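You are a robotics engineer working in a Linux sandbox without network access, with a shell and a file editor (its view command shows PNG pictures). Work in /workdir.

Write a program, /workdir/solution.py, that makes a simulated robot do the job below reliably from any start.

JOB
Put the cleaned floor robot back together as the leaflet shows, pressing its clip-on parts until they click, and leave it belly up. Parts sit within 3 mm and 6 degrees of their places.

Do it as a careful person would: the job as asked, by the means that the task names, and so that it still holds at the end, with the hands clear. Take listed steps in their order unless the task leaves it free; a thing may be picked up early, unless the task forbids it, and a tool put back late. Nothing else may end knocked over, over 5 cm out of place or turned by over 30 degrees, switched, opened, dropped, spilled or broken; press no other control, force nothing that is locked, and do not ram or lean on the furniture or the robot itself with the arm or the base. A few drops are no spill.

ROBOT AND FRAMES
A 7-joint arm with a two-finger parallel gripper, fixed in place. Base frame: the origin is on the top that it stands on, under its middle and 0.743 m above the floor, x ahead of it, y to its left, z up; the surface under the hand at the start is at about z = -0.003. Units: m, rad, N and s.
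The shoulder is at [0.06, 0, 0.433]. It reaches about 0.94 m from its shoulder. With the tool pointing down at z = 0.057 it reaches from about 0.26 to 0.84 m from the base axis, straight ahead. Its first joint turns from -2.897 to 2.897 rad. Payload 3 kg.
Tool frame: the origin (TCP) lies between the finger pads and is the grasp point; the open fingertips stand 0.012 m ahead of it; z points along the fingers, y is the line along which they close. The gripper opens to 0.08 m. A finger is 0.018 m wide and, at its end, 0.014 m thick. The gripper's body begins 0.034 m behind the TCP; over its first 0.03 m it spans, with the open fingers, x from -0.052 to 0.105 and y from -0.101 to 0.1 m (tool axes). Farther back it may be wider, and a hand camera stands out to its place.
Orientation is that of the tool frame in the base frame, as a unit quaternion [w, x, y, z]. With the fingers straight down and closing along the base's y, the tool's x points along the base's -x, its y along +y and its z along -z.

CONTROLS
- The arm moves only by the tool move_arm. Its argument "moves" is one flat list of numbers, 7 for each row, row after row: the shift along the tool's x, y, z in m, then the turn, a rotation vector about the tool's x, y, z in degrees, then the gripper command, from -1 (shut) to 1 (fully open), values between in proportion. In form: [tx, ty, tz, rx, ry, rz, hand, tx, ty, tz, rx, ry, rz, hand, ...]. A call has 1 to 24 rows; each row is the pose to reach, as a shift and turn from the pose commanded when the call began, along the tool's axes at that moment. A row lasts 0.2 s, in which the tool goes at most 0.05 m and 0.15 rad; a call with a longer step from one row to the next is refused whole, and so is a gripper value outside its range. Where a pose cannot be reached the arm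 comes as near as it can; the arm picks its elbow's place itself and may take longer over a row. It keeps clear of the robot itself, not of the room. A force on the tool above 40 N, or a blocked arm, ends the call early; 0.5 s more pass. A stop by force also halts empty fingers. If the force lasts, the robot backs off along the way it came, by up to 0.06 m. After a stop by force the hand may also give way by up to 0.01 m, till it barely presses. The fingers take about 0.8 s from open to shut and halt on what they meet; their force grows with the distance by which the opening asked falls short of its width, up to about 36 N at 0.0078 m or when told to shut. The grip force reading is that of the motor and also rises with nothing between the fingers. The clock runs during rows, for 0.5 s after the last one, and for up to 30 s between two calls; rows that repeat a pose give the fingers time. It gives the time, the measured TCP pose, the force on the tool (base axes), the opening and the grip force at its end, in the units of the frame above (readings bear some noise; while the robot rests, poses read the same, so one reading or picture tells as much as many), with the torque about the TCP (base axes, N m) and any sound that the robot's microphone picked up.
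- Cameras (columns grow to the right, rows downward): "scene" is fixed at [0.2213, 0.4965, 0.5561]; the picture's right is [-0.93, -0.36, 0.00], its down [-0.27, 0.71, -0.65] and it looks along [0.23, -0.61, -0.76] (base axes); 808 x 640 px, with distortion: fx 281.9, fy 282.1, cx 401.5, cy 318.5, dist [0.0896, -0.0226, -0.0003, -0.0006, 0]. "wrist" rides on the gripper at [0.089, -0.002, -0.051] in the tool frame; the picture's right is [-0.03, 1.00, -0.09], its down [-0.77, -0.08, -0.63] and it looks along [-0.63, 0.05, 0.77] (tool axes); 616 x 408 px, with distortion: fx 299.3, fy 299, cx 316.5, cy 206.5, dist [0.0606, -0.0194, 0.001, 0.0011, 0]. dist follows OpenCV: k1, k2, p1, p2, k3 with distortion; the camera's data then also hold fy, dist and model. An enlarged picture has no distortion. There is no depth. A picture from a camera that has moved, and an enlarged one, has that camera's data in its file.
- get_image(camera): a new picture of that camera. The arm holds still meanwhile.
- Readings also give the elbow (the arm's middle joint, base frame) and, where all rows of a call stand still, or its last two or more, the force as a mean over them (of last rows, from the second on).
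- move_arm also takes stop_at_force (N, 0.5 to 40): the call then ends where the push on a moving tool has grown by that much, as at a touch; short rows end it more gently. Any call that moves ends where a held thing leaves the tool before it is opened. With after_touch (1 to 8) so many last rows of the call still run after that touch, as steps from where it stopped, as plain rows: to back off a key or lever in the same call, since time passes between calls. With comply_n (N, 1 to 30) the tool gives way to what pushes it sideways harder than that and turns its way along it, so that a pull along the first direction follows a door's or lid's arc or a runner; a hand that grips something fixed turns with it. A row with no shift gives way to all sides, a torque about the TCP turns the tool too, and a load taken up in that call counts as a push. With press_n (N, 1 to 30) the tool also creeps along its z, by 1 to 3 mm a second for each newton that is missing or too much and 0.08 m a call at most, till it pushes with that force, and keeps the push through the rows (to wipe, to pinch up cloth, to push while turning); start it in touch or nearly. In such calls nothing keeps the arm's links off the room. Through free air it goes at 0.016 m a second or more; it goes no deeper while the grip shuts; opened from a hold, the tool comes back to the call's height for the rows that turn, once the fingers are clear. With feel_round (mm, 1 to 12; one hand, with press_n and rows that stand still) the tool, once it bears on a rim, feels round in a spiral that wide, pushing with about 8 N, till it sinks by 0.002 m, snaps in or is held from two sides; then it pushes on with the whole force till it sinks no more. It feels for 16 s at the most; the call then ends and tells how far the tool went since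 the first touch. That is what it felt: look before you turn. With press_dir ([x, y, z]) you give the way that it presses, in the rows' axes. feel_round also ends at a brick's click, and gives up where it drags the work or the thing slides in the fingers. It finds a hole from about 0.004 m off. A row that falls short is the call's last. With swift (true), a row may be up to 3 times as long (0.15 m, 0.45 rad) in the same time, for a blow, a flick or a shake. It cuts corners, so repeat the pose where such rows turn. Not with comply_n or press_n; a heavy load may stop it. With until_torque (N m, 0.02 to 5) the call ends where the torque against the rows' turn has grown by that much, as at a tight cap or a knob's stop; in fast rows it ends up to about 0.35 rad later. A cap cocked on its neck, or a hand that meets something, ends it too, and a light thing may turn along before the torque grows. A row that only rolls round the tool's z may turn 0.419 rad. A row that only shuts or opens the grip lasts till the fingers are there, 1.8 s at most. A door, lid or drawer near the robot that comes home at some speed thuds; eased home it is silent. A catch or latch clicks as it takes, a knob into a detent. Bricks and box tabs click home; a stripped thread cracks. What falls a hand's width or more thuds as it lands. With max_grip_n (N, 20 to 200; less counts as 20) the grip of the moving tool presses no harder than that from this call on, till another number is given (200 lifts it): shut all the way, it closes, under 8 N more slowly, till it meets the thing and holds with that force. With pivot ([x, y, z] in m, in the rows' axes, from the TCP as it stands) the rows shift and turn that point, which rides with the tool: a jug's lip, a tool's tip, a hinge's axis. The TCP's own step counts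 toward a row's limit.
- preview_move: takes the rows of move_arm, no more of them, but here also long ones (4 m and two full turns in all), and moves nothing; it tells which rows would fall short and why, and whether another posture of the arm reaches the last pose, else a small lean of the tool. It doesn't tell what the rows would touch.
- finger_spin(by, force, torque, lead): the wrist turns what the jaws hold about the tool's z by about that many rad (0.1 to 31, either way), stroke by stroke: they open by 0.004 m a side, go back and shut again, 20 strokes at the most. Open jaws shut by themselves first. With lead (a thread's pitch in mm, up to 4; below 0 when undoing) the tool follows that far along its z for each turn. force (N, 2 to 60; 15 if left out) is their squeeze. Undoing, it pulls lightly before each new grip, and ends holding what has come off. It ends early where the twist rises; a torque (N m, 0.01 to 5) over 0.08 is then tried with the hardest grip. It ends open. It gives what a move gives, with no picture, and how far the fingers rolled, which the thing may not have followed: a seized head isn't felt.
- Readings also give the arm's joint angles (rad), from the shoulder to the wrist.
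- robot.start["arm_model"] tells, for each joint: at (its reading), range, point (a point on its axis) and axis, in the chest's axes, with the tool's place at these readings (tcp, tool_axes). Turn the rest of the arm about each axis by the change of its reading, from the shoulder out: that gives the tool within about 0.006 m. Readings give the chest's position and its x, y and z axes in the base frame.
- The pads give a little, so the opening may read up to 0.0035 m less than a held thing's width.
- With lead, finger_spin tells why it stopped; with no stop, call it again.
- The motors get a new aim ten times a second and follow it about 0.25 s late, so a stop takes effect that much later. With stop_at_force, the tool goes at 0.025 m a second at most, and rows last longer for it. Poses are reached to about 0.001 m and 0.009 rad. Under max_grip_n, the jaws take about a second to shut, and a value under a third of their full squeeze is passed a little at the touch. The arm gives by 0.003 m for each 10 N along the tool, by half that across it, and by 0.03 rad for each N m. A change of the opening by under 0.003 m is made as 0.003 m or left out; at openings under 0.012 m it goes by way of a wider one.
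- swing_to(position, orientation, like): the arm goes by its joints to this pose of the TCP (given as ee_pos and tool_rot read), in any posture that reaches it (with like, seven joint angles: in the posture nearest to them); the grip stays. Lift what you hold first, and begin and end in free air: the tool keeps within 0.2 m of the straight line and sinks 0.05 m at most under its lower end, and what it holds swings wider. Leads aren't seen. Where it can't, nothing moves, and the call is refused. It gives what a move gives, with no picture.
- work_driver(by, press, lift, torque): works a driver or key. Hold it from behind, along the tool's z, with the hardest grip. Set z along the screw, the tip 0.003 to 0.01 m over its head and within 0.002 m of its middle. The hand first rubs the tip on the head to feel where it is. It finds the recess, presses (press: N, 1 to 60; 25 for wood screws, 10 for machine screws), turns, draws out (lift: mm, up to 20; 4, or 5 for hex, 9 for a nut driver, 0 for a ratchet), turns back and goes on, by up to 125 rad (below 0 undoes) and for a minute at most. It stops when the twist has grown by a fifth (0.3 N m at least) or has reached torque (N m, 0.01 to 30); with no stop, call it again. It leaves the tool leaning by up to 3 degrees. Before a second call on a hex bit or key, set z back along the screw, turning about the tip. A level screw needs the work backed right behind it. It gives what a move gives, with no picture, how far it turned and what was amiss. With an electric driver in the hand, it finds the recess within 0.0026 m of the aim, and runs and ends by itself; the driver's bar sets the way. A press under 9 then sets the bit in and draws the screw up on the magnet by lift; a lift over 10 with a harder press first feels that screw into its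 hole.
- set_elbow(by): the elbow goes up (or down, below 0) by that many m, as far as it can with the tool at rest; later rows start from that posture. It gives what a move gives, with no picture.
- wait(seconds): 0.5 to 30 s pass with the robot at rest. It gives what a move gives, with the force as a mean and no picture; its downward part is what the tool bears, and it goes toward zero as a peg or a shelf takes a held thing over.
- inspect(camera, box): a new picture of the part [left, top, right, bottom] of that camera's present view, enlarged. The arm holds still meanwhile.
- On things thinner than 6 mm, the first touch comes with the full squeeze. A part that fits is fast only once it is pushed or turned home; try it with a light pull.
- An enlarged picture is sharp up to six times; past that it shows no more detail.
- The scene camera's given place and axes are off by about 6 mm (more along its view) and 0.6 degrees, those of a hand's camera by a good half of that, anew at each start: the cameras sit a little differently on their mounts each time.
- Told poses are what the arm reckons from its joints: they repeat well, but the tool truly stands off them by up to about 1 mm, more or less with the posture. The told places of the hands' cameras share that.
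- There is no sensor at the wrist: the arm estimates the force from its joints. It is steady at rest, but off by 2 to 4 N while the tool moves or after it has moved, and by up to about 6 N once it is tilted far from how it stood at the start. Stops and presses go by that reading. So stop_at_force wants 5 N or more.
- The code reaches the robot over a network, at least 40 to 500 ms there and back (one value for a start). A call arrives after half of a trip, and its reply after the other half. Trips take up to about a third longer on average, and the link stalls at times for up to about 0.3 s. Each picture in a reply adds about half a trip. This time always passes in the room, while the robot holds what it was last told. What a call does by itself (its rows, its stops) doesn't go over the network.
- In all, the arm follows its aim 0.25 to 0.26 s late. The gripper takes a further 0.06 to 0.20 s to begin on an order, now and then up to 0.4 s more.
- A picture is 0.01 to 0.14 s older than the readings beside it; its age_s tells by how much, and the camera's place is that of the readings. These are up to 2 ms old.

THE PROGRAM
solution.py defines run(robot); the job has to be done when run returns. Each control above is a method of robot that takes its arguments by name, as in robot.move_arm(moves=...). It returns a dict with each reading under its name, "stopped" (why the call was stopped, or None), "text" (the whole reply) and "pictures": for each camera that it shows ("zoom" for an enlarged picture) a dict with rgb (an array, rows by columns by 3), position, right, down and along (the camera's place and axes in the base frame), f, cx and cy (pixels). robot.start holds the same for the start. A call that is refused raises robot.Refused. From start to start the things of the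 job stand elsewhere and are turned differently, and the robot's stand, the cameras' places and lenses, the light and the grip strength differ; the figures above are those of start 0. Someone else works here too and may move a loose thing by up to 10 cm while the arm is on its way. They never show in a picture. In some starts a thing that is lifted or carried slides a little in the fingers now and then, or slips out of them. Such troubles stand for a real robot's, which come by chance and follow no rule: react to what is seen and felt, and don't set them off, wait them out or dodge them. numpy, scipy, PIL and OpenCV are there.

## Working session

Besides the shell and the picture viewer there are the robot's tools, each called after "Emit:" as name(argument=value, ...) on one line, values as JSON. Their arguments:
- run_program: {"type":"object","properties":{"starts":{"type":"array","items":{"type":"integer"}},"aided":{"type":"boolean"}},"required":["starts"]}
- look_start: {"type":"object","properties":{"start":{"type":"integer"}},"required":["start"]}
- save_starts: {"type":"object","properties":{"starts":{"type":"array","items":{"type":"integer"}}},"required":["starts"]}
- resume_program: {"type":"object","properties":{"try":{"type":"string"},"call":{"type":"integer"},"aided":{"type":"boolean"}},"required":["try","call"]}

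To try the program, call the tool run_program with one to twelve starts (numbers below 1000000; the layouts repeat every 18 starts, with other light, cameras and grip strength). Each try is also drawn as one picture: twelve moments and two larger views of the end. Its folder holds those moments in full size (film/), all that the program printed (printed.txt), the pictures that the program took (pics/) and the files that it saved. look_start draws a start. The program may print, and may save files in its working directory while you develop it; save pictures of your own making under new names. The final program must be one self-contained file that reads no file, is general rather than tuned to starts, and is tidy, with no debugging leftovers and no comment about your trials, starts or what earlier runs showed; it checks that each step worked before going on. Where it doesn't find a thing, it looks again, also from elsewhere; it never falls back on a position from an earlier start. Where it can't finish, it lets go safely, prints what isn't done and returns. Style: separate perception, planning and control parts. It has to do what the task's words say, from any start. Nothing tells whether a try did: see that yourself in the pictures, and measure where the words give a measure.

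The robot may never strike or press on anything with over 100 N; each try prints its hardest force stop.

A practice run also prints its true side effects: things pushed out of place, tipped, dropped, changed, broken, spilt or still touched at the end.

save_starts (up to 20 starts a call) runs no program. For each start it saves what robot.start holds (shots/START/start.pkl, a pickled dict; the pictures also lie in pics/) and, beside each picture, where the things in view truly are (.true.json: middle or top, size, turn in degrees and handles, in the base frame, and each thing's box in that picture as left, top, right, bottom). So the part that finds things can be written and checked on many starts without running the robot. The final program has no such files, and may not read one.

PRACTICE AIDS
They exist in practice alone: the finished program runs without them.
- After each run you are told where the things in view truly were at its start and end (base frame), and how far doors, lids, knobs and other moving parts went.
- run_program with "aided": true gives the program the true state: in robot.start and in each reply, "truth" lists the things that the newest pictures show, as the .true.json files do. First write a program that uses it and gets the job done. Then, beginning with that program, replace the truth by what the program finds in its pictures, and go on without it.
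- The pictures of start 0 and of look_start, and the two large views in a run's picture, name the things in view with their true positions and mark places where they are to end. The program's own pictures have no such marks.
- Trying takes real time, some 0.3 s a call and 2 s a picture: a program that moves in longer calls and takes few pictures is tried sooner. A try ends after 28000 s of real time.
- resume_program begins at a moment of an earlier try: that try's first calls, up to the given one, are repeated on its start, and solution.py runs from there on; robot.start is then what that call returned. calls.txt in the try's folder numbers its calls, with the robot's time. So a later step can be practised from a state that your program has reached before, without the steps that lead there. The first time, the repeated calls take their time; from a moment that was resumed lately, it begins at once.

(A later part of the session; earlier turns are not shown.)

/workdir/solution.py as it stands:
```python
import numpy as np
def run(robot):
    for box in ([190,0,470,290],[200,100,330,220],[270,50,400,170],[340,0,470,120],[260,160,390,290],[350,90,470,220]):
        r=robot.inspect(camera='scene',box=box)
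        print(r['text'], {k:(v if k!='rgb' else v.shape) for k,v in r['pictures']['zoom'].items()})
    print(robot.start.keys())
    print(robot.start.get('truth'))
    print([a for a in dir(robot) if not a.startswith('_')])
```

```bash
cd /workdir; python3 -c "
import json,pickle,numpy as np
from scipy.spatial.transform import Rotation as Rot
for s in [0,18,36,3,21,39]:
    t=json.load(open(f'shots/{s}/pics/000_scene.true.json'))['things']
    d=pickle.load(open(f'shots/{s}/start.pkl','rb'))
    print('---',s,d['ee_pos'],d['pictures']['scene']['position'])
    for x in t[:5]: print('  ',x['name'],x['centre'],x['size'],x['yaw'],x['tilt'])
for s in range(24):
    d=pickle.load(open(f'shots/{s}/start.pkl','rb'))
    w=d['pictures']['wrist'];R=Rot.from_quat(d['tool_rot'],scalar_first=True).as_matrix()
    print(s,(R.T@(w['position']-d['ee_pos'])).round(3),(R.T@w['along']).round(2),(R.T@w['right']).round(2),w['f'],w['cx'],w['cy'],w['dist'][:2], d['joint angles'])
"
```

```text
--- 0 [0.287, -0.3972, 0.2717] [0.2213 0.4965 0.5561]
   floor robot body [0.36, -0.066, 0.042] [0.291, 0.291, 0.075] -104.0 0
   battery pack [0.142, -0.341, 0.023] [0.074, 0.037, 0.037] -88.0 0
   brush roller [0.436, 0.285, 0.02] [0.193, 0.031, 0.031] -101.0 5
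   dust box [0.251, 0.36, 0.027] [0.107, 0.048, 0.045] 92.0 0
   mesh screen [0.369, -0.314, 0.013] [0.099, 0.041, 0.017] 74.0 0
--- 18 [0.471, -0.118, 0.2956] [ 0.053  -0.6483  0.7159]
   floor robot body [0.36, -0.066, 0.042] [0.291, 0.291, 0.075] -104.0 0
   battery pack [0.142, -0.341, 0.023] [0.074, 0.037, 0.037] -88.0 0
   brush roller [0.436, 0.285, 0.02] [0.193, 0.031, 0.031] -101.0 5
   dust box [0.251, 0.36, 0.027] [0.107, 0.048, 0.045] 92.0 0
   mesh screen [0.369, -0.314, 0.013] [0.099, 0.041, 0.017] 74.0 0
--- 36 [0.3812, -0.3, 0.2677] [0.2221 0.6466 0.7163]
   floor robot body [0.36, -0.066, 0.042] [0.291, 0.291, 0.075] -104.0 0
   battery pack [0.142, -0.341, 0.023] [0.074, 0.037, 0.037] -88.0 0
   brush roller [0.436, 0.285, 0.02] [0.193, 0.031, 0.031] -101.0 5
   dust box [0.251, 0.36, 0.027] [0.107, 0.048, 0.045] 92.0 0
   mesh screen [0.369, -0.314, 0.013] [0.099, 0.041, 0.017] 74.0 0
--- 3 [0.3446, 0.331, 0.3001] [0.3994 0.6476 0.5547]
   floor robot body [0.453, 0.402, 0.04] [0.281, 0.281, 0.072] 141.0 0
   battery pack [0.275, 0.632, 0.022] [0.071, 0.036, 0.036] 177.0 0
   brush roller [0.71, 0.234, 0.019] [0.186, 0.03, 0.03] 14.0 11
   dust box [0.83, 0.343, 0.026] [0.103, 0.047, 0.043] -43.0 0
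   mesh screen [0.203, 0.469, 0.013] [0.096, 0.039, 0.017] -39.0 0
--- 21 [0.4454, 0.0951, 0.3664] [0.2223 0.4994 0.7145]
   floor robot body [0.452, 0.403, 0.04] [0.281, 0.281, 0.072] 141.0 0
   battery pack [0.274, 0.632, 0.022] [0.071, 0.036, 0.036] 177.0 0
   brush roller [0.71, 0.235, 0.019] [0.186, 0.03, 0.03] 14.0 11
   dust box [0.829, 0.344, 0.026] [0.103, 0.047, 0.043] -43.0 0
   mesh screen [0.203, 0.469, 0.013] [0.096, 0.039, 0.017] -39.0 0
--- 39 [0.3256, 0.3596, 0.3215] [0.3991 0.647  0.715 ]
   floor robot body [0.452, 0.403, 0.04] [0.281, 0.281, 0.072] 141.0 0
   battery pack [0.274, 0.632, 0.022] [0.071, 0.036, 0.036] 177.0 0
   brush roller [0.71, 0.235, 0.019] [0.186, 0.03, 0.03] 14.0 11
   dust box [0.829, 0.344, 0.026] [0.103, 0.047, 0.043] -43.0 0
   mesh screen [0.203, 0.469, 0.013] [0.096, 0.039, 0.017] -39.0 0
0 [ 0.089 -0.002 -0.052] [-0.63  0.05  0.77] [-0.03  1.   -0.09] 299.3 316.5 206.5 [ 0.0606 -0.0194] [-1.037, 0.005, -0.016, 2.534, 0.0, 0.602, -1.051]
1 [ 0.094 -0.003 -0.052] [-0.56 -0.06  0.83] [-0.02  1.    0.06] 313.2 311.1 204.5 [0.0294 0.0086] [0.262, -0.337, -0.805, 2.539, -0.318, 0.866, -0.304]
2 [ 0.092  0.002 -0.05 ] [-0.6   0.04  0.8 ] [0.09 1.   0.02] 280.4 324.2 216.2 [-0.0079 -0.0048] [-0.403, -0.208, -0.009, 2.745, -0.003, 0.6, -0.41]
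3 [ 0.091 -0.001 -0.047] [-0.62  0.02  0.79] [0.08 1.   0.04] 307.7 297.2 202.7 [ 0.0709 -0.0366] [0.798, -0.117, 0.065, 2.588, 0.012, 0.67, 0.852]
4 [ 0.097  0.003 -0.051] [-0.59 -0.05  0.81] [-0.06  1.    0.02] 313.8 298.0 195.8 [0.0336 0.0059] [0.066, -0.15, -0.059, 2.628, -0.014, 0.661, 0.019]
5 [ 0.087 -0.006 -0.052] [-0.52  0.07  0.85] [ 0.04  1.   -0.06] 279.5 312.0 203.2 [ 0.0136 -0.0162] [0.246, -0.154, 0.04, 2.611, 0.01, 0.684, 0.276]
6 [ 0.091  0.003 -0.053] [-0.61 -0.06  0.79] [-0.09  1.    0.01] 314.4 295.8 203.5 [ 0.0276 -0.0145] [0.215, -0.099, 0.035, 2.529, 0.005, 0.712, 0.244]
7 [ 0.087 -0.003 -0.052] [-0.52 -0.    0.86] [-0.05  1.   -0.03] 283.1 306.2 209.8 [ 0.0475 -0.0345] [0.147, -0.344, 0.023, 2.665, 0.01, 0.82, 0.161]
8 [ 0.09   0.003 -0.053] [-0.5   0.02  0.87] [ 0.04  1.   -0.  ] 259.6 298.5 204.5 [0.0512 0.0034] [0.801, -0.044, 0.019, 2.522, 0.003, 0.663, 0.822]
9 [ 0.091  0.006 -0.053] [-0.61 -0.02  0.79] [-0.    1.    0.03] 272.9 301.1 206.3 [-0.0011 -0.0071] [-0.415, 0.024, -0.016, 2.531, 0.0, 0.586, -0.431]
10 [ 0.093 -0.006 -0.05 ] [-0.57  0.05  0.82] [-0.05  0.99 -0.1 ] 267.9 312.4 206.2 [ 0.0622 -0.0119] [0.017, -0.222, -0.12, 2.595, -0.038, 0.768, -0.072]
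11 [ 0.085  0.003 -0.05 ] [-0.55  0.01  0.84] [-0.02  1.   -0.03] 295.4 293.6 212.6 [ 0.0415 -0.003 ] [0.909, -0.403, 0.03, 2.758, 0.017, 0.787, 0.925]
12 [ 0.091 -0.001 -0.05 ] [-0.63  0.05  0.77] [ 0.    1.   -0.06] 304.8 314.5 194.7 [ 0.0697 -0.0045] [-0.78, -0.056, -0.005, 2.471, 0.0, 0.726, -0.785]
13 [ 0.095 -0.004 -0.051] [-0.49 -0.01  0.87] [0.02 1.   0.02] 257.5 307.6 198.2 [ 0.0655 -0.0288] [-0.518, -0.175, -0.002, 2.585, 0.0, 0.731, -0.52]
14 [ 0.089  0.001 -0.05 ] [-0.58 -0.04  0.81] [-0.05  1.    0.01] 259.3 310.3 209.2 [0.0141 0.0059] [0.744, -0.173, -0.963, 2.627, -0.243, 0.628, -0.012]
15 [ 0.094  0.    -0.049] [-0.62 -0.05  0.78] [-0.11  0.99 -0.02] 305.7 318.0 211.6 [ 0.0541 -0.0173] [0.065, 0.045, 0.017, 2.496, -0.002, 0.602, 0.084]
16 [ 0.089 -0.    -0.053] [-0.58 -0.02  0.81] [0.04 1.   0.06] 278.2 306.5 208.2 [ 0.0141 -0.0036] [0.539, 0.119, 0.0, 2.365, 0.0, 0.658, 0.541]
17 [ 0.092  0.005 -0.049] [-0.49 -0.01  0.87] [0.01 1.   0.02] 294.1 291.9 196.3 [ 0.0665 -0.0128] [0.766, 0.021, 0.002, 2.297, 0.0, 0.824, 0.77]
18 [ 0.084 -0.006 -0.048] [-0.59 -0.07  0.8 ] [-0.    1.    0.08] 281.8 312.8 201.2 [ 0.0469 -0.0062] [0.44, -0.175, -0.74, 2.616, -0.192, 0.663, -0.138]
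19 [ 0.088 -0.002 -0.049] [-0.56 -0.04  0.83] [0.06 0.99 0.09] 277.6 293.2 195.1 [ 0.0321 -0.0098] [0.115, -0.236, -0.368, 2.587, -0.119, 0.778, -0.157]
20 [ 0.087 -0.002 -0.05 ] [-0.54  0.03  0.84] [-0.02  1.   -0.04] 314.1 303.8 212.3 [ 0.0169 -0.0175] [0.367, -0.134, 0.049, 2.609, 0.01, 0.665, 0.407]
21 [ 0.093 -0.006 -0.052] [-0.61  0.04  0.79] [ 0.03  1.   -0.02] 289.0 311.6 194.2 [ 0.0355 -0.0166] [0.225, -0.372, 0.017, 2.641, 0.009, 0.873, 0.234]
22 [ 0.091 -0.003 -0.049] [-0.49  0.06  0.87] [ 0.02  1.   -0.06] 307.3 319.5 200.5 [ 0.0607 -0.0277] [0.014, -0.321, -0.305, 2.583, -0.124, 0.869, -0.197]
23 [ 0.093 -0.006 -0.05 ] [-0.49  0.01  0.87] [-0.08  1.   -0.05] 303.6 309.6 216.2 [ 0.0073 -0.0116] [0.62, 0.134, 0.0, 2.358, -0.002, 0.648, 0.62]
```

```bash
mkdir -p /workdir/dev; cd /workdir; cat > dev/xlib.py <<'E'
import numpy as np, cv2, pickle, time
from scipy.spatial.transform import Rotation as Rot
def Rz(a): return Rot.from_rotvec([0,0,a]).as_matrix()
def down(yaw): return Rz(yaw)@np.diag([-1.,1,-1])
def unit(v): v=np.asarray(v,float); return v/np.linalg.norm(v)
class Arm:
    def __init__(s,robot):
        s.r=robot; s.take(robot.start); s.g=1.0 if s.last['width']>0.078 else -1.0
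        w=robot.start['pictures'].get('wrist') if robot.start.get('pictures') else None
        if w is None: w=robot.get_image(camera='wrist')['pictures']['wrist']
        s.w=w
        s.cp=s.R.T@(w['position']-s.p); s.cR=s.R.T@np.c_[w['right'],w['down'],w['along']]
        s.cR=Rot.from_matrix(s.cR).as_matrix()
    def take(s,r):
        s.last=r
        s.p=np.array(r['ee_pos']); s.R=Rot.from_quat(r['tool_rot'],scalar_first=True).as_matrix(); return r
    def go(s,p,R=None,g=None,step=0.045,hold=0,**kw):
        R=s.R if R is None else R
        if g is not None: s.g=g
        while True:
            t=s.R.T@(np.array(p)-s.p); w=Rot.from_matrix(s.R.T@R).as_rotvec()
            n=int(max(1,np.ceil(np.linalg.norm(t)/step),np.ceil(np.linalg.norm(w)/0.14)))
            m=min(n,24-hold)
            rows=[[*(t*k/n),*np.degrees(w*k/n),s.g] for k in range(1,m+1)]
            rows+=[rows[-1]]*hold
            r=s.take(s.r.move_arm(moves=[float(x) for x in np.ravel(rows)],**kw))
            if m==n or r['stopped']: return r
    def campose(s,target,d,dist,yaw):
        d=unit(d); right=down(yaw)[:,1]; right=unit(right-d*(right@d)); C=np.c_[right,np.cross(d,right),d]
        R=C@s.cR.T; return np.array(target)-d*dist-R@s.cp,R
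    def look(s,target,d,dist,yaw):
        return s.go(*s.campose(target,d,dist,yaw))
    def proj(s,P):
        q=(s.R@s.cR).T@(np.array(P)-s.p-s.R@s.cp); w=s.w
        r2=(q[0]**2+q[1]**2)/q[2]**2; k=1+w['dist'][0]*r2+w['dist'][1]*r2*r2
        return np.array([w['cx']+w['f']*k*q[0]/q[2],w['cy']+w['f']*k*q[1]/q[2]]),q[2]
    def zoom(s,P,half):
        u,z=s.proj(P); h=max(34,half*s.w['f']/z); wd=h*616/408
        return s.r.inspect(camera='wrist',box=[int(max(0,u[0]-wd)),int(max(0,u[1]-h)),int(min(616,u[0]+wd)),int(min(408,u[1]+h))])
E
cat > dev/util.py <<'E'
import numpy as np, cv2, json, pickle
def load(path):
    c=json.load(open(path.replace('.png','')+'.json'))
    c={k:(np.array(v) if isinstance(v,list) else v) for k,v in c.items()}
    c['rgb']=cv2.imread(path.replace('.png','')+'.png')[:,:,::-1].copy(); return c
def ray(c,uv):
    uv=np.array(uv,float).reshape(-1,1,2)
    K=np.array([[c['f'],0,c['cx']],[0,c.get('fy',c['f']),c['cy']],[0,0,1]])
    n=cv2.undistortPoints(uv,K,np.array(c.get('dist',np.zeros(5)),float)).reshape(-1,2)
    return n[:,:1]*c['right']+n[:,1:]*c['down']+c['along']
def onz(c,uv,z):
    d=ray(c,uv); return c['position']+d*((z-c['position'][2])/d[:,2:])
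def proj(c,P):
    P=np.array(P,float).reshape(-1,3)-c['position']
    q=np.c_[P@c['right'],P@c['down'],P@c['along']]
    K=np.array([[c['f'],0,c['cx']],[0,c.get('fy',c['f']),c['cy']],[0,0,1]])
    return cv2.projectPoints(q,np.zeros(3),np.zeros(3),K,np.array(c.get('dist',np.zeros(5)),float))[0].reshape(-1,2)
def tri(obs):
    A=np.zeros((3,3));b=np.zeros(3)
    for c,uv in obs:
        d=ray(c,uv)[0];d/=np.linalg.norm(d);M=np.eye(3)-np.outer(d,d);A+=M;b+=M@c['position']
    return np.linalg.solve(A,b)
E
python3 -c "
import sys;sys.path.insert(0,'dev')
from util import *
c=load('runs/003_start7/pics/001_zoom')
B=onz(c,[[418,631],[693,358],[281,519]],-0.007);print(B,np.linalg.norm(B[0]-B[1]),np.linalg.norm(B[0]-B[2]))
for z in (.2,.22,.24,.26):
  T=onz(c,[[119,305],[572,-8]],z);print(T,np.linalg.norm(T[0]-T[1]))
"
```

```text
[[ 0.67630485  0.3468978  -0.007     ]
 [ 0.57217441 -0.05801027 -0.007     ]
 [ 0.85984021  0.29951149 -0.007     ]] 0.41808335393774426 0.18955392997834133
[[ 0.8948547   0.27414466  0.2       ]
 [ 0.77051108 -0.19607914  0.2       ]] 0.4863864253096684
[[ 0.86669309  0.28691862  0.22      ]
 [ 0.74943862 -0.15649652  0.22      ]] 0.4586562984391058
[[ 0.83853147  0.29969259  0.24      ]
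 [ 0.72836615 -0.1169139   0.24      ]] 0.4309261715685432
[[ 0.81036986  0.31246655  0.26      ]
 [ 0.70729368 -0.07733128  0.26      ]] 0.4031960446979806
```

```bash
cd /workdir; cat dev/xlib.py > solution.py; cat >> solution.py <<'E'
def run(robot):
    a=Arm(robot); T=robot.start['truth']
    C=np.array([0.696,0.126,0.122]); ex=np.array([-0.249,-0.968,0]); ey=np.array([0.968*.5,-0.249*.5,0.866])
    t=time.time()
    r=a.look(C,[0.75,-0.19,-0.6],0.33,-0.25); print(r['text'],r.keys(),r['pictures'].keys(),time.time()-t)
    a.zoom(C,0.16)
    for j in (0.075,-0.01,-0.095):
        for i in (-0.14,0,0.14):
            a.zoom(C+ex*i+ey*j,0.052)
    print(time.time()-t)
    B=np.array(T[0]['centre']);B[2]=0.074
    r=a.look(B,[0,0,-1],0.3,-0.1); print(r['text'])
    a.zoom(B,0.16)
    for i in (-0.095,0,0.095):
        for j in (-0.07,0.07):
            a.zoom(B+Rz(-0.1)@[i,j,0],0.055)
    for yaw in (-1.67,-0.1,1.47,3.04):
        d=Rz(yaw)@[0.5,0,-0.87]
        r=a.look(B,d,0.3,yaw); print(r['text'])
        a.zoom(B,0.15)
        for i in (-0.095,0,0.095):
            for j in (-0.07,0.07):
                a.zoom(B+Rz(yaw)@[i,j,0],0.055)
E
```

```text
(no output)
```

Emit:
run_program(starts=[7], aided=true)

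```text
start 7: the program ran to its end; ended at 32 s after 51 calls; force stops 0; side effects: none; picture: runs/005_start7/film.png
truly, at the start (base frame, m): floor robot body middle [0.403, 0.101, 0.037], turned -96.0 degrees; battery pack middle [0.22, -0.104, 0.018], turned -126.0 degrees; brush roller middle [0.538, 0.516, 0.015], turned -81.0 degrees; dust box middle [0.335, 0.496, 0.022], turned -157.0 degrees; mesh screen middle [0.422, -0.119, 0.009], turned 51.0 degrees; pleated filter middle [0.363, -0.259, 0.008], turned -12.0 degrees; battery cover middle [0.189, -0.284, 0.007], turned 19.0 degrees; brush guard middle [0.639, 0.437, 0.011], turned 118.0 degrees; axle clip middle [0.337, 0.557, 0.009], turned 35.0 degrees; wheel module middle [0.44, 0.296, 0.032], turned -112.0 degrees; side brush middle [0.315, 0.362, 0.008], turned -172.0 degrees; axle clip middle [0.466, 0.594, 0.001], turned 1.0 degrees; wheel module middle [0.341, -0.097, 0.032], turned 87.0 degrees; side brush middle [0.314, -0.184, 0.008], turned -49.0 degrees; ball caster middle [0.436, 0.361, 0.016], turned 44.0 degrees; mop plate middle [0.468, -0.267, 0.008], turned -83.0 degrees
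truly, at the end (base frame, m): floor robot body middle [0.403, 0.101, 0.037], turned -96.0 degrees; battery pack middle [0.22, -0.104, 0.018], turned -126.0 degrees; brush roller middle [0.538, 0.516, 0.015], turned -81.0 degrees; dust box middle [0.335, 0.496, 0.022], turned -157.0 degrees; mesh screen middle [0.422, -0.119, 0.009], turned 51.0 degrees; pleated filter middle [0.363, -0.259, 0.008], turned -12.0 degrees; battery cover middle [0.189, -0.284, 0.007], turned 19.0 degrees; brush guard middle [0.639, 0.437, 0.011], turned 118.0 degrees; axle clip middle [0.337, 0.557, 0.009], turned 35.0 degrees; wheel module middle [0.44, 0.296, 0.032], turned -112.0 degrees; side brush middle [0.315, 0.362, 0.008], turned -172.0 degrees; axle clip middle [0.466, 0.594, 0.001], turned 1.0 degrees; wheel module middle [0.341, -0.097, 0.032], turned 87.0 degrees; side brush middle [0.314, -0.184, 0.008], turned -49.0 degrees; ball caster middle [0.436, 0.361, 0.016], turned 44.0 degrees; mop plate middle [0.468, -0.267, 0.008], turned -83.0 degrees
, [0.0, 0.0, 1.0]] dict_keys(['stopped', 'text', 'time_s', 'ee_pos', 'tool_rot', 'contact_force', 'moment', 'width', 'grasp_force', 'joint angles', 'elbow', "joints allow a turn about the tool's z of", 'chest position', 'chest axes', 'truth', 'pictures']) dict_keys([]) 1.1505134105682373
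7.994128704071045
time_s: 7.1
ee_pos: [0.4509, 0.1025, 0.2837]
tool_rot: [-0.265, 0.016, 0.964, 0.011]
contact_force: [-1.0, 0.0, 0.8]
moment: [0.04, -0.05, -0.24]
width: 0.0799
grasp_force: 0.0
joint angles: [-0.007, 0.103, 0.208, 2.318, 0.119, 1.246, 0.171]
elbow: [0.1728, 0.016, 0.739]
joints allow a turn about the tool's z of: [1.92, -3.84]
chest position: [0.0001, -0.0002, 0.4329]
chest axes: [[1.0, 0.0, 0.0], [0.0, 1.0, 0.0], [0.0, 0.0, 1.0]]
time_s: 12.7
ee_pos: [0.4155, 0.163, 0.2792]
tool_rot: [-0.014, 0.723, 0.691, -0.006]
contact_force: [-1.3, -2.2, -1.1]
moment: [0.26, -0.29, -0.03]
width: 0.0799
grasp_force: 0.0
joint angles: [0.023, -0.201, 0.424, 2.726, 0.18, 0.627, 1.908]
elbow: [0.0701, 0.034, 0.758]
joints allow a turn about the tool's z of: [0.175, -5.76]
chest position: [0.0001, -0.0002, 0.4329]
chest axes: [[1.0, 0.0, 0.0], [0.0, 1.0, 0.0], [0.0, 0.0, 1.0]]
time_s: 18.5
ee_pos: [0.3405, 0.1135, 0.2798]
tool_rot: [-0.013, 0.021, 1.0, -0.01]
contact_force: [-0.7, 0.6, -1.3]
moment: [-0.02, -0.19, -0.05]
width: 0.0799
grasp_force: 0.1
joint angles: [0.284, -0.476, 0.127, 2.988, 0.082, 0.661, 0.374]
elbow: [-0.012, -0.01, 0.7512]
joints allow a turn about the tool's z of: [2.094, -4.887]
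chest position: [0.0001, -0.0002, 0.4329]
chest axes: [[1.0, 0.0, 0.0], [0.0, 1.0, 0.0], [0.0, 0.0, 1.0]]
time_s: 24.1
ee_pos: [0.3903, 0.0381, 0.2797]
tool_rot: [0.0, -0.69, 0.723, -0.017]
contact_force: [-0.9, -0.1, 0.7]
moment: [-0.13, -0.16, -0.02]
width: 0.0799
grasp_force: 0.1
joint angles: [0.386, -0.401, -0.318, 2.929, -0.269, 0.592, -1.21]
elbow: [0.022, -0.0431, 0.7549]
joints allow a turn about the tool's z of: [4.189, -2.967]
chest position: [0.0001, -0.0002, 0.4329]
chest axes: [[1.0, 0.0, 0.0], [0.0, 1.0, 0.0], [0.0, 0.0, 1.0]]
time_s: 29.8
ee_pos: [0.465, 0.0881, 0.28]
tool_rot: [-0.011, 1.0, -0.024, 0.012]
contact_force: [-1.9, -3.3, 0.2]
moment: [0.22, -0.34, -0.06]
width: 0.0799
grasp_force: 0.0
joint angles: [0.796, -0.168, -0.611, 2.688, -0.148, 0.567, -2.779]
elbow: [0.104, -0.0231, 0.756]
joints allow a turn about the tool's z of: [4.887, -1.571]
chest position: [0.0001, -0.0002, 0.4329]
chest axes: [[1.0, 0.0, 0.0], [0.0, 1.0, 0.0], [0.0, 0.0, 1.0]]
```

```bash
cd /workdir; ls runs/005_start7/pics/*.png | wc -l; ls runs/005_start7/pics/ | grep png | tr '\n' ' '; cat >> dev/util.py <<'E'
def montage(files,cols,out,gamma=1.0,scale=1):
    ims=[cv2.imread(f) if isinstance(f,str) else f for f in files]
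    h=max(i.shape[0] for i in ims);w=max(i.shape[1] for i in ims)
    M=np.zeros((h*((len(ims)+cols-1)//cols),w*cols,3),np.uint8)
    for k,i in enumerate(ims):
        M[k//cols*h:k//cols*h+i.shape[0],k%cols*w:k%cols*w+i.shape[1]]=i
    M=(255*(M/255.)**gamma).astype(np.uint8)
    if scale!=1: M=cv2.resize(M,None,fx=scale,fy=scale,interpolation=cv2.INTER_AREA if scale<1 else cv2.INTER_CUBIC)
    cv2.imwrite(out,M)
E
python3 -c "
import sys;sys.path.insert(0,'dev')
from util import *
import glob
f=sorted(glob.glob('runs/005_start7/pics/*zoom.png'))
montage([cv2.imread(x)[::-1,::-1] for x in f[1:10]],3,'v.png',0.65)
"
```

```text
47
000_scene.png 000_wrist.png 002_zoom.png 003_zoom.png 004_zoom.png 005_zoom.png 006_zoom.png 007_zoom.png 008_zoom.png 009_zoom.png 010_zoom.png 011_zoom.png 014_zoom.png 015_zoom.png 016_zoom.png 017_zoom.png 018_zoom.png 019_zoom.png 020_zoom.png 023_zoom.png 024_zoom.png 025_zoom.png 026_zoom.png 027_zoom.png 028_zoom.png 029_zoom.png 032_zoom.png 033_zoom.png 034_zoom.png 035_zoom.png 036_zoom.png 037_zoom.png 038_zoom.png 041_zoom.png 042_zoom.png 043_zoom.png 044_zoom.png 045_zoom.png 046_zoom.png 047_zoom.png 050_zoom.png 051_zoom.png 052_zoom.png 053_zoom.png 054_zoom.png 055_zoom.png 056_zoom.png 
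```

View /workdir/v.png

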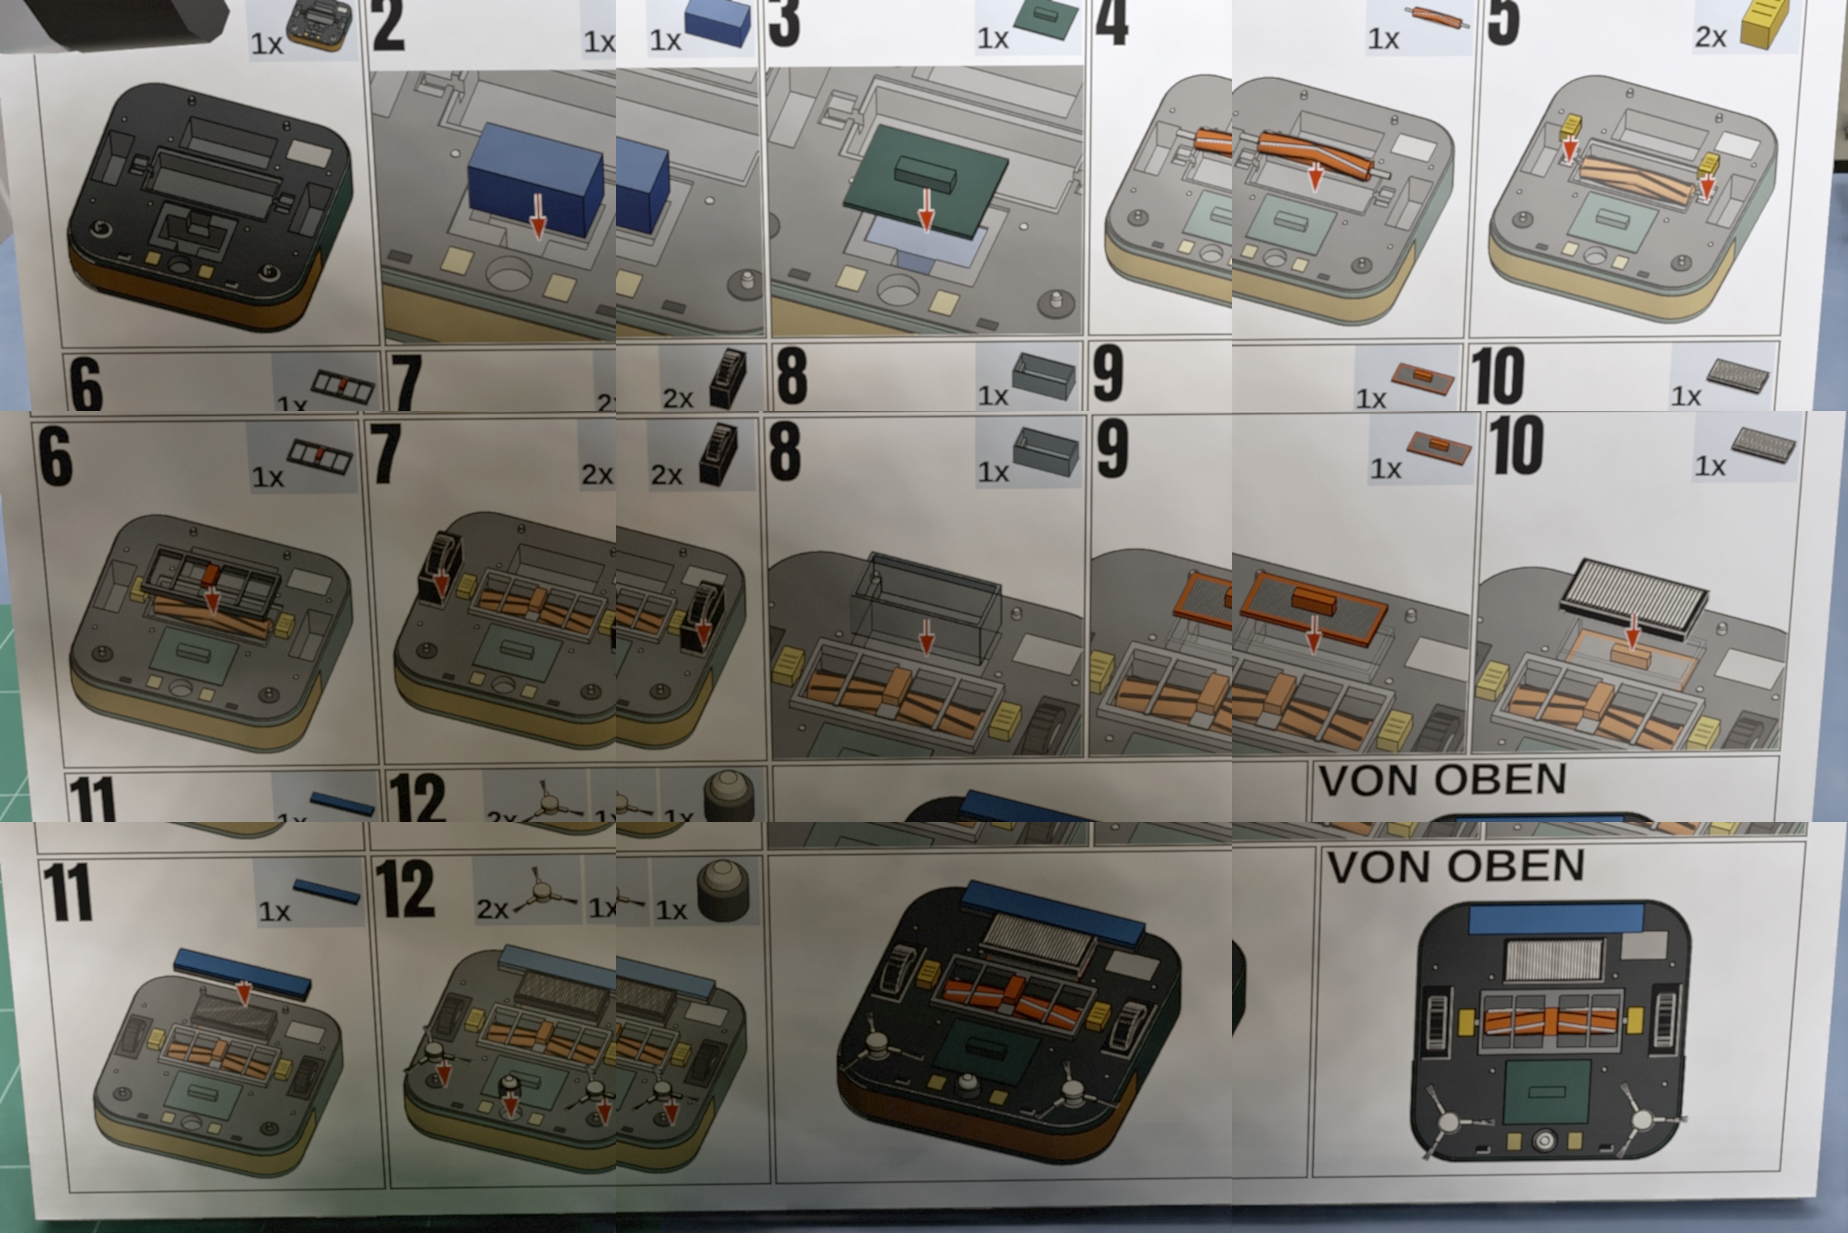

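```bash
cd /workdir; python3 -c "
import sys;sys.path.insert(0,'dev')
from util import *
import glob
f=sorted(glob.glob('runs/005_start7/pics/*zoom.png'))
montage(f[11:17],2,'v.png',0.6)
montage(f[18:24],2,'v2.png',0.6)
"
```

```text
(no output)
```

View /workdir/v.png

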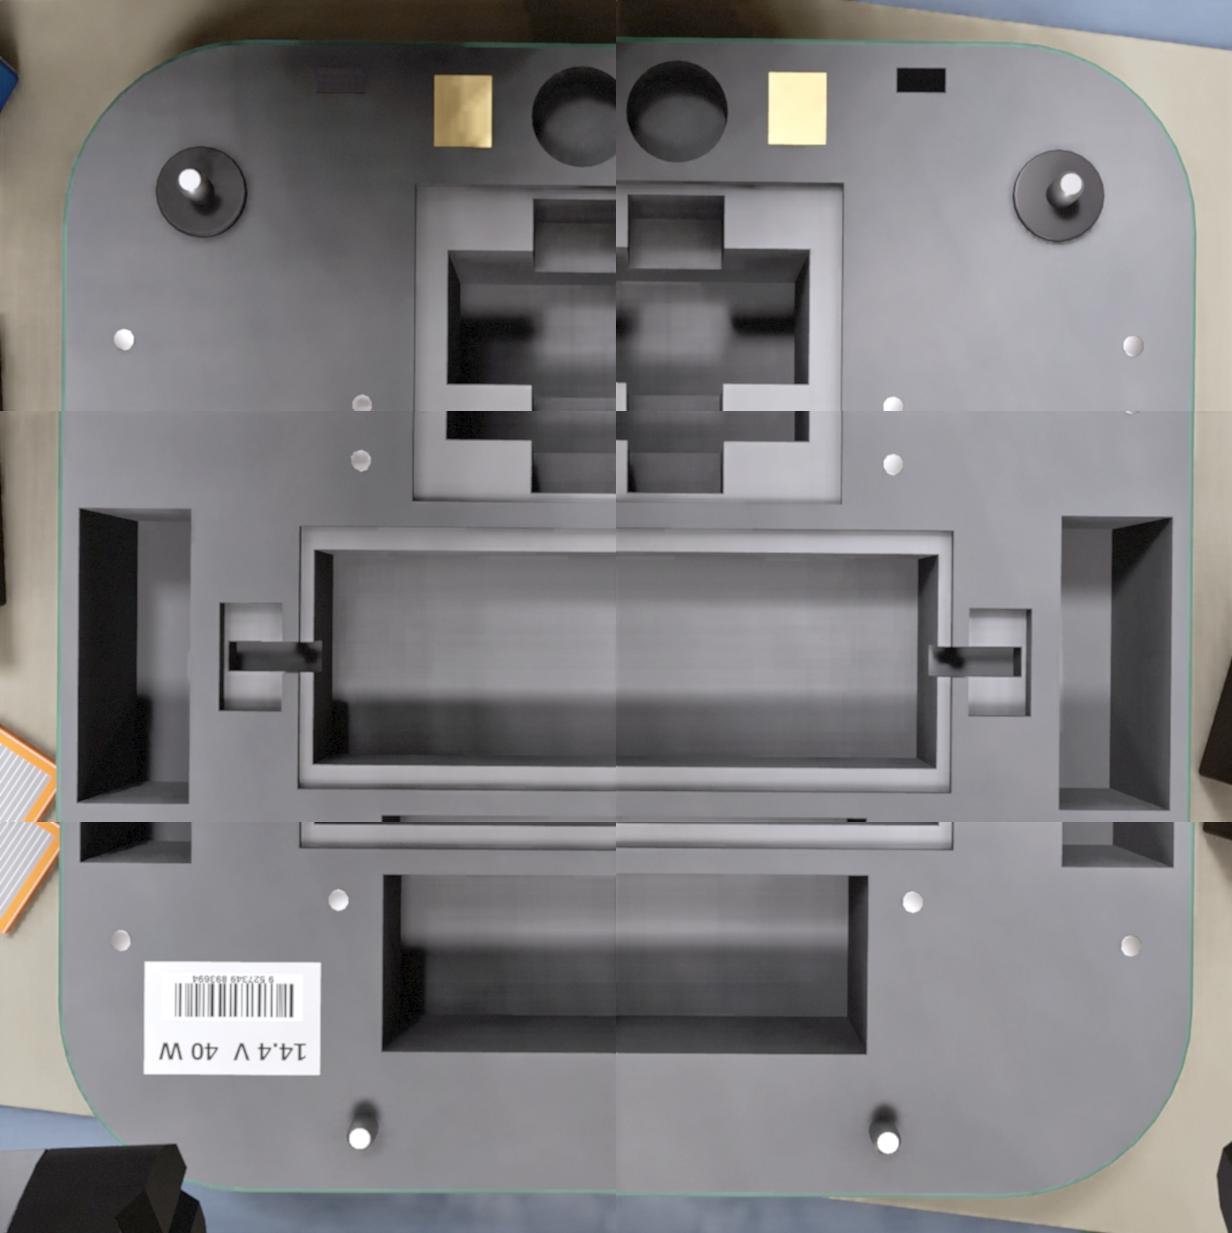

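View /workdir/v2.png

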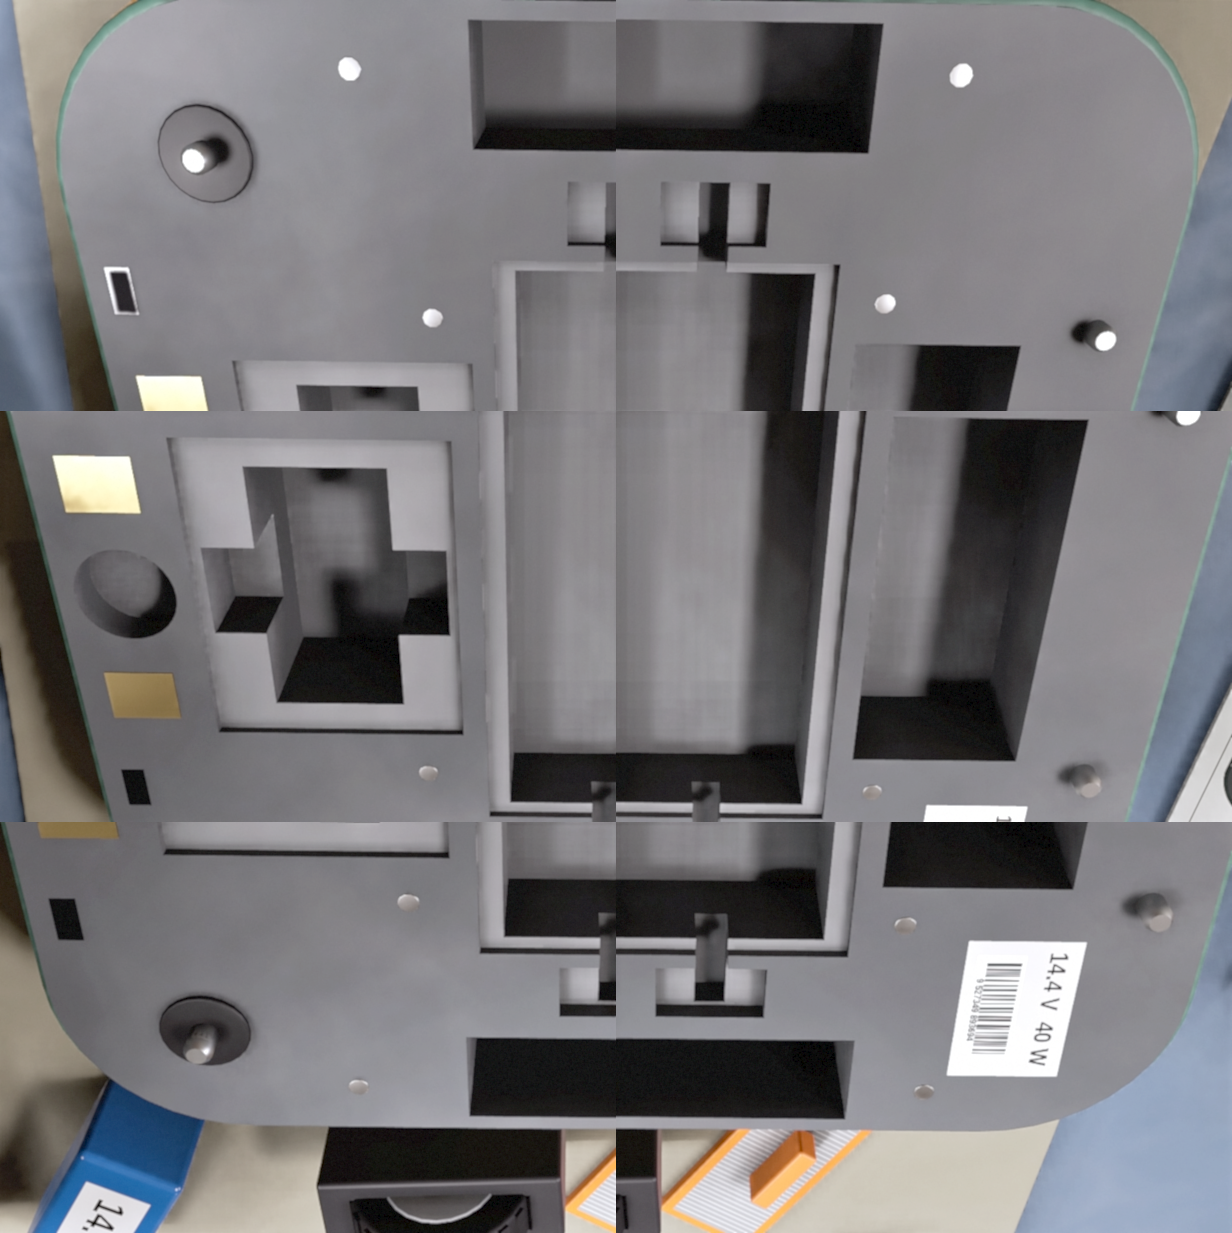

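```bash
cd /workdir; cat dev/xlib.py > solution.py; cat >> solution.py <<'E'
def run(robot):
    a=Arm(robot); T=robot.start['truth']; out=[]
    for k,t in enumerate(T[1:],1):
        P=np.array(t['centre']); az=np.arctan2(P[1],P[0]-.06)
        if k in (11,12,13): continue
        for yaw,tilt,dist in ((az,0,0.22),(az-1.5,0.75,0.25),(az,0.75,0.25),(az+1.5,0.75,0.25),(az+3,0.6,0.25)):
            d=Rz(yaw)@[np.sin(tilt),0,-np.cos(tilt)]
            p,R=a.campose(P,d,dist,yaw); c=P-d*dist
            if np.hypot(p[0]-.06,p[1])<0.27 or np.hypot(c[0]-.06,c[1])<0.22: continue
            q=c-[0.696,0.126,0]
            if q@[.968,-.249,0]>-0.12 and abs(q@[.249,.968,0])<0.33: continue
            r=a.go(p,R)
            z=a.zoom(P,max(t['size'])*0.45)
            out.append((k,t['name'],z['pictures']['zoom'],a.p,a.R))
    pickle.dump(out,open('parts.pkl','wb'))
E
```

```text
(no output)
```

Emit:
run_program(starts=[7], aided=true)

```text
start 7: the program crashed; ended at 38 s after 20 calls; force stops 0; side effects: none; picture: runs/006_start7/film.png
truly, at the start (base frame, m): floor robot body middle [0.403, 0.101, 0.037], turned -96.0 degrees; battery pack middle [0.22, -0.104, 0.018], turned -126.0 degrees; brush roller middle [0.538, 0.516, 0.015], turned -81.0 degrees; dust box middle [0.335, 0.496, 0.022], turned -157.0 degrees; mesh screen middle [0.422, -0.119, 0.009], turned 51.0 degrees; pleated filter middle [0.363, -0.259, 0.008], turned -12.0 degrees; battery cover middle [0.189, -0.284, 0.007], turned 19.0 degrees; brush guard middle [0.639, 0.437, 0.011], turned 118.0 degrees; axle clip middle [0.337, 0.557, 0.009], turned 35.0 degrees; wheel module middle [0.44, 0.296, 0.032], turned -112.0 degrees; side brush middle [0.315, 0.362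, 0.008], turned -172.0 degrees; axle clip middle [0.466, 0.594, 0.001], turned 1.0 degrees; wheel module middle [0.341, -0.097, 0.032], turned 87.0 degrees; side brush middle [0.314, -0.184, 0.008], turned -49.0 degrees; ball caster middle [0.436, 0.361, 0.016], turned 44.0 degrees; mop plate middle [0.468, -0.267, 0.008], turned -83.0 degrees
truly, at the end (base frame, m): floor robot body middle [0.403, 0.101, 0.037], turned -96.0 degrees; battery pack middle [0.22, -0.104, 0.018], turned -126.0 degrees; brush roller middle [0.538, 0.516, 0.015], turned -81.0 degrees; dust box middle [0.335, 0.496, 0.022], turned -157.0 degrees; pleated filter middle [0.363, -0.259, 0.008], turned -12.0 degrees; battery cover middle [0.189, -0.284, 0.007], turned 19.0 degrees; brush guard middle [0.639, 0.437, 0.011], turned 118.0 degrees; axle clip middle [0.337, 0.557, 0.009], turned 35.0 degrees; wheel module middle [0.44, 0.296, 0.032], turned -112.0 degrees; side brush middle [0.315, 0.362, 0.008], turned -172.0 degrees; axle clip middle [0.466, 0.594, 0.001], turned 1.0 degrees; wheel module middle [0.341, -0.097, 0.032], turned 87.0 degrees; side brush middle [0.314, -0.184, 0.008], turned -49.0 degrees; ball caster middle [0.436, 0.361, 0.016], turned 44.0 degrees; service mat middle [0.392, 0.109, -0.001], turned -103.0 degrees; leaflet middle [0.72, 0.119, 0.125], turned -103.0 degrees
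Traceback (most recent call last):
  File "solution.py", line 52, in run
    z=a.zoom(P,max(t['size'])*0.45)
  File "solution.py", line 39, in zoom
    return s.r.inspect(camera='wrist',box=[int(max(0,u[0]-wd)),int(max(0,u[1]-h)),int(min(616,u[0]+wd)),int(min(408,u[1]+h))])
           ~~~~~~~~~~~^^^^^^^^^^^^^^^^^^^^^^^^^^^^^^^^^^^^^^^^^^^^^^^^^^^^^^^^^^^^^^^^^^^^^^^^^^^^^^^^^^^^^^^^^^^^^^^^^^^^^^^^
Refused: 435 is not a number from 0 to 408
```

```bash
cd /workdir; python3 - <<'E'
s=open('dev/xlib.py').read()
s+='''    def travel(s,p,R,g=None):
        if g is not None: s.g=g
        A=polar(s.p,s.R);B=polar(np.array(p),R)
        n=2
        while True:
            path=[unpolar(A+(B-A)*k/n) for k in range(n+1)]
            d=max(max(np.linalg.norm(a[0]-b[0])/0.047,Rot.from_matrix(a[1].T@b[1]).magnitude()/0.14) for a,b in zip(path,path[1:]))
            if d<=1: break
            n=int(np.ceil(n*d))
        path=path[1:]
        while path:
            rows=[[*(s.R.T@(q-s.p)),*np.degrees(Rot.from_matrix(s.R.T@Q).as_rotvec()),s.g] for q,Q in path[:20]]
            path=path[20:]
            r=s.take(s.r.move_arm(moves=[float(x) for x in np.ravel(rows)]))
            if r['stopped']: print(r['text'][:300]); return r
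            if path: return s.travel(p,R)
        return r
def polar(p,R):
    az=np.arctan2(p[1],p[0]-.06); Q=Rz(-az)@R; ax=np.cross([0,0,-1],Q[:,2]); n=np.linalg.norm(ax)
    w=ax/max(n,1e-12)*np.arctan2(n,-Q[2,2]); Q=Rot.from_rotvec(-w).as_matrix()@Q
    rel=(np.arctan2(-Q[1,0],-Q[0,0])-np.pi/4+np.pi)%(2*np.pi)-np.pi+np.pi/4
    return np.array([np.hypot(p[1],p[0]-.06),az,p[2],w[0],w[1],rel])
def unpolar(c):
    return np.array([.06+c[0]*np.cos(c[1]),c[0]*np.sin(c[1]),c[2]]),Rz(c[1])@Rot.from_rotvec([c[3],c[4],0]).as_matrix()@down(c[5])
'''
open('dev/xlib.py','w').write(s)
r=open('solution.py').read().split('def run(robot)')[1].replace('r=a.go(p,R)','''r=a.travel(p,R)
            if np.linalg.norm(a.p-p)>0.01 or Rot.from_matrix(a.R.T@R).magnitude()>0.05: print('short',k,r['joint angles']); continue''')
open('solution.py','w').write(s+'def run(robot)'+r)
E
```

```text
(no output)
```

Emit:
run_program(starts=[7], aided=true)

```text
start 7: the program ran to its end; ended at 168 s after 114 calls; force stops 0; side effects: none; picture: runs/007_start7/film.png
truly, at the start (base frame, m): floor robot body middle [0.403, 0.101, 0.037], turned -96.0 degrees; battery pack middle [0.22, -0.104, 0.018], turned -126.0 degrees; brush roller middle [0.538, 0.516, 0.015], turned -81.0 degrees; dust box middle [0.335, 0.496, 0.022], turned -157.0 degrees; mesh screen middle [0.422, -0.119, 0.009], turned 51.0 degrees; pleated filter middle [0.363, -0.259, 0.008], turned -12.0 degrees; battery cover middle [0.189, -0.284, 0.007], turned 19.0 degrees; brush guard middle [0.639, 0.437, 0.011], turned 118.0 degrees; axle clip middle [0.337, 0.557, 0.009], turned 35.0 degrees; wheel module middle [0.44, 0.296, 0.032], turned -112.0 degrees; side brush middle [0.315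, 0.362, 0.008], turned -172.0 degrees; axle clip middle [0.466, 0.594, 0.001], turned 1.0 degrees; wheel module middle [0.341, -0.097, 0.032], turned 87.0 degrees; side brush middle [0.314, -0.184, 0.008], turned -49.0 degrees; ball caster middle [0.436, 0.361, 0.016], turned 44.0 degrees; mop plate middle [0.468, -0.267, 0.008], turned -83.0 degrees
truly, at the end (base frame, m): floor robot body middle [0.403, 0.101, 0.037], turned -96.0 degrees; battery pack middle [0.22, -0.104, 0.018], turned -126.0 degrees; brush roller middle [0.538, 0.516, 0.015], turned -81.0 degrees; dust box middle [0.335, 0.496, 0.022], turned -157.0 degrees; mesh screen middle [0.422, -0.119, 0.009], turned 51.0 degrees; pleated filter middle [0.363, -0.259, 0.008], turned -12.0 degrees; battery cover middle [0.189, -0.284, 0.007], turned 19.0 degrees; brush guard middle [0.639, 0.437, 0.011], turned 118.0 degrees; axle clip middle [0.337, 0.557, 0.009], turned 35.0 degrees; wheel module middle [0.44, 0.296, 0.032], turned -112.0 degrees; side brush middle [0.315, 0.362, 0.008], turned -172.0 degrees; axle clip middle [0.466, 0.594, 0.001], turned 1.0 degrees; wheel module middle [0.341, -0.097, 0.032], turned 87.0 degrees; side brush middle [0.314, -0.184, 0.008], turned -49.0 degrees; ball caster middle [0.436, 0.361, 0.016], turned 44.0 degrees; mop plate middle [0.468, -0.267, 0.008], turned -83.0 degrees
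short 2 [0.681, 1.318, 0.202, 0.565, -0.201, 1.738, 0.03]
short 5 [-0.904, 0.585, -0.033, 2.032, -2.869, -0.574, 0.456]
short 6 [-0.892, 0.583, -0.059, 2.04, -2.847, -0.571, 0.503]
short 6 [-0.201, 0.627, -0.831, 2.307, -2.309, -0.565, 2.093]
short 7 [-0.304, 0.759, -0.251, 1.819, -2.82, -0.574, 0.939]
short 7 [-0.274, 0.768, -0.229, 1.792, -2.866, -0.574, 1.1]
short 7 [-0.134, 0.784, -0.237, 1.745, -2.845, -0.576, 1.306]
short 7 [-0.117, 0.791, -0.236, 1.728, -2.854, -0.579, 1.292]
short 8 [-0.068, 0.794, -0.244, 1.73, -2.834, -0.571, 1.321]
short 8 [0.01, 0.799, -0.241, 1.716, -2.868, -0.569, 1.52]
short 8 [1.093, 0.792, -0.55, 1.778, -2.438, -0.564, 2.091]
short 8 [0.983, 0.785, -0.37, 1.698, -2.627, -0.567, 2.066]
short 8 [0.92, 0.791, -0.253, 1.649, -2.779, -0.572, 2.075]
short 9 [0.918, 0.789, -0.253, 1.651, -2.777, -0.572, 2.073]
short 9 [0.962, 0.785, -0.311, 1.676, -2.709, -0.567, 2.089]
short 9 [0.445, 0.574, -0.007, 1.958, -2.857, -0.574, 1.539]
short 9 [0.456, 0.578, -0.002, 1.95, -2.876, -0.571, 1.436]
short 10 [0.466, 0.581, -0.005, 1.95, -2.873, -0.565, 1.449]
short 10 [0.744, 0.593, -0.157, 1.948, -2.862, -0.574, 2.073]
short 10 [0.55, 0.628, 0.099, 1.979, -2.854, -0.571, 1.014]
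short 14 [0.569, 0.628, 0.084, 1.977, -2.848, -0.567, 1.044]
short 14 [0.826, 0.646, -0.098, 1.915, -2.861, -0.572, 2.051]
short 14 [0.616, 0.66, -0.038, 1.843, -2.855, -0.572, 1.723]
short 14 [0.623, 0.667, -0.033, 1.831, -2.876, -0.569, 1.618]
short 15 [0.609, 0.67, -0.049, 1.831, -2.862, -0.571, 1.627]
short 15 [-0.829, 0.653, 0.014, 1.899, -2.854, -0.569, 1.424]
short 15 [-0.808, 0.66, 0.014, 1.881, -2.876, -0.569, 1.328]
```

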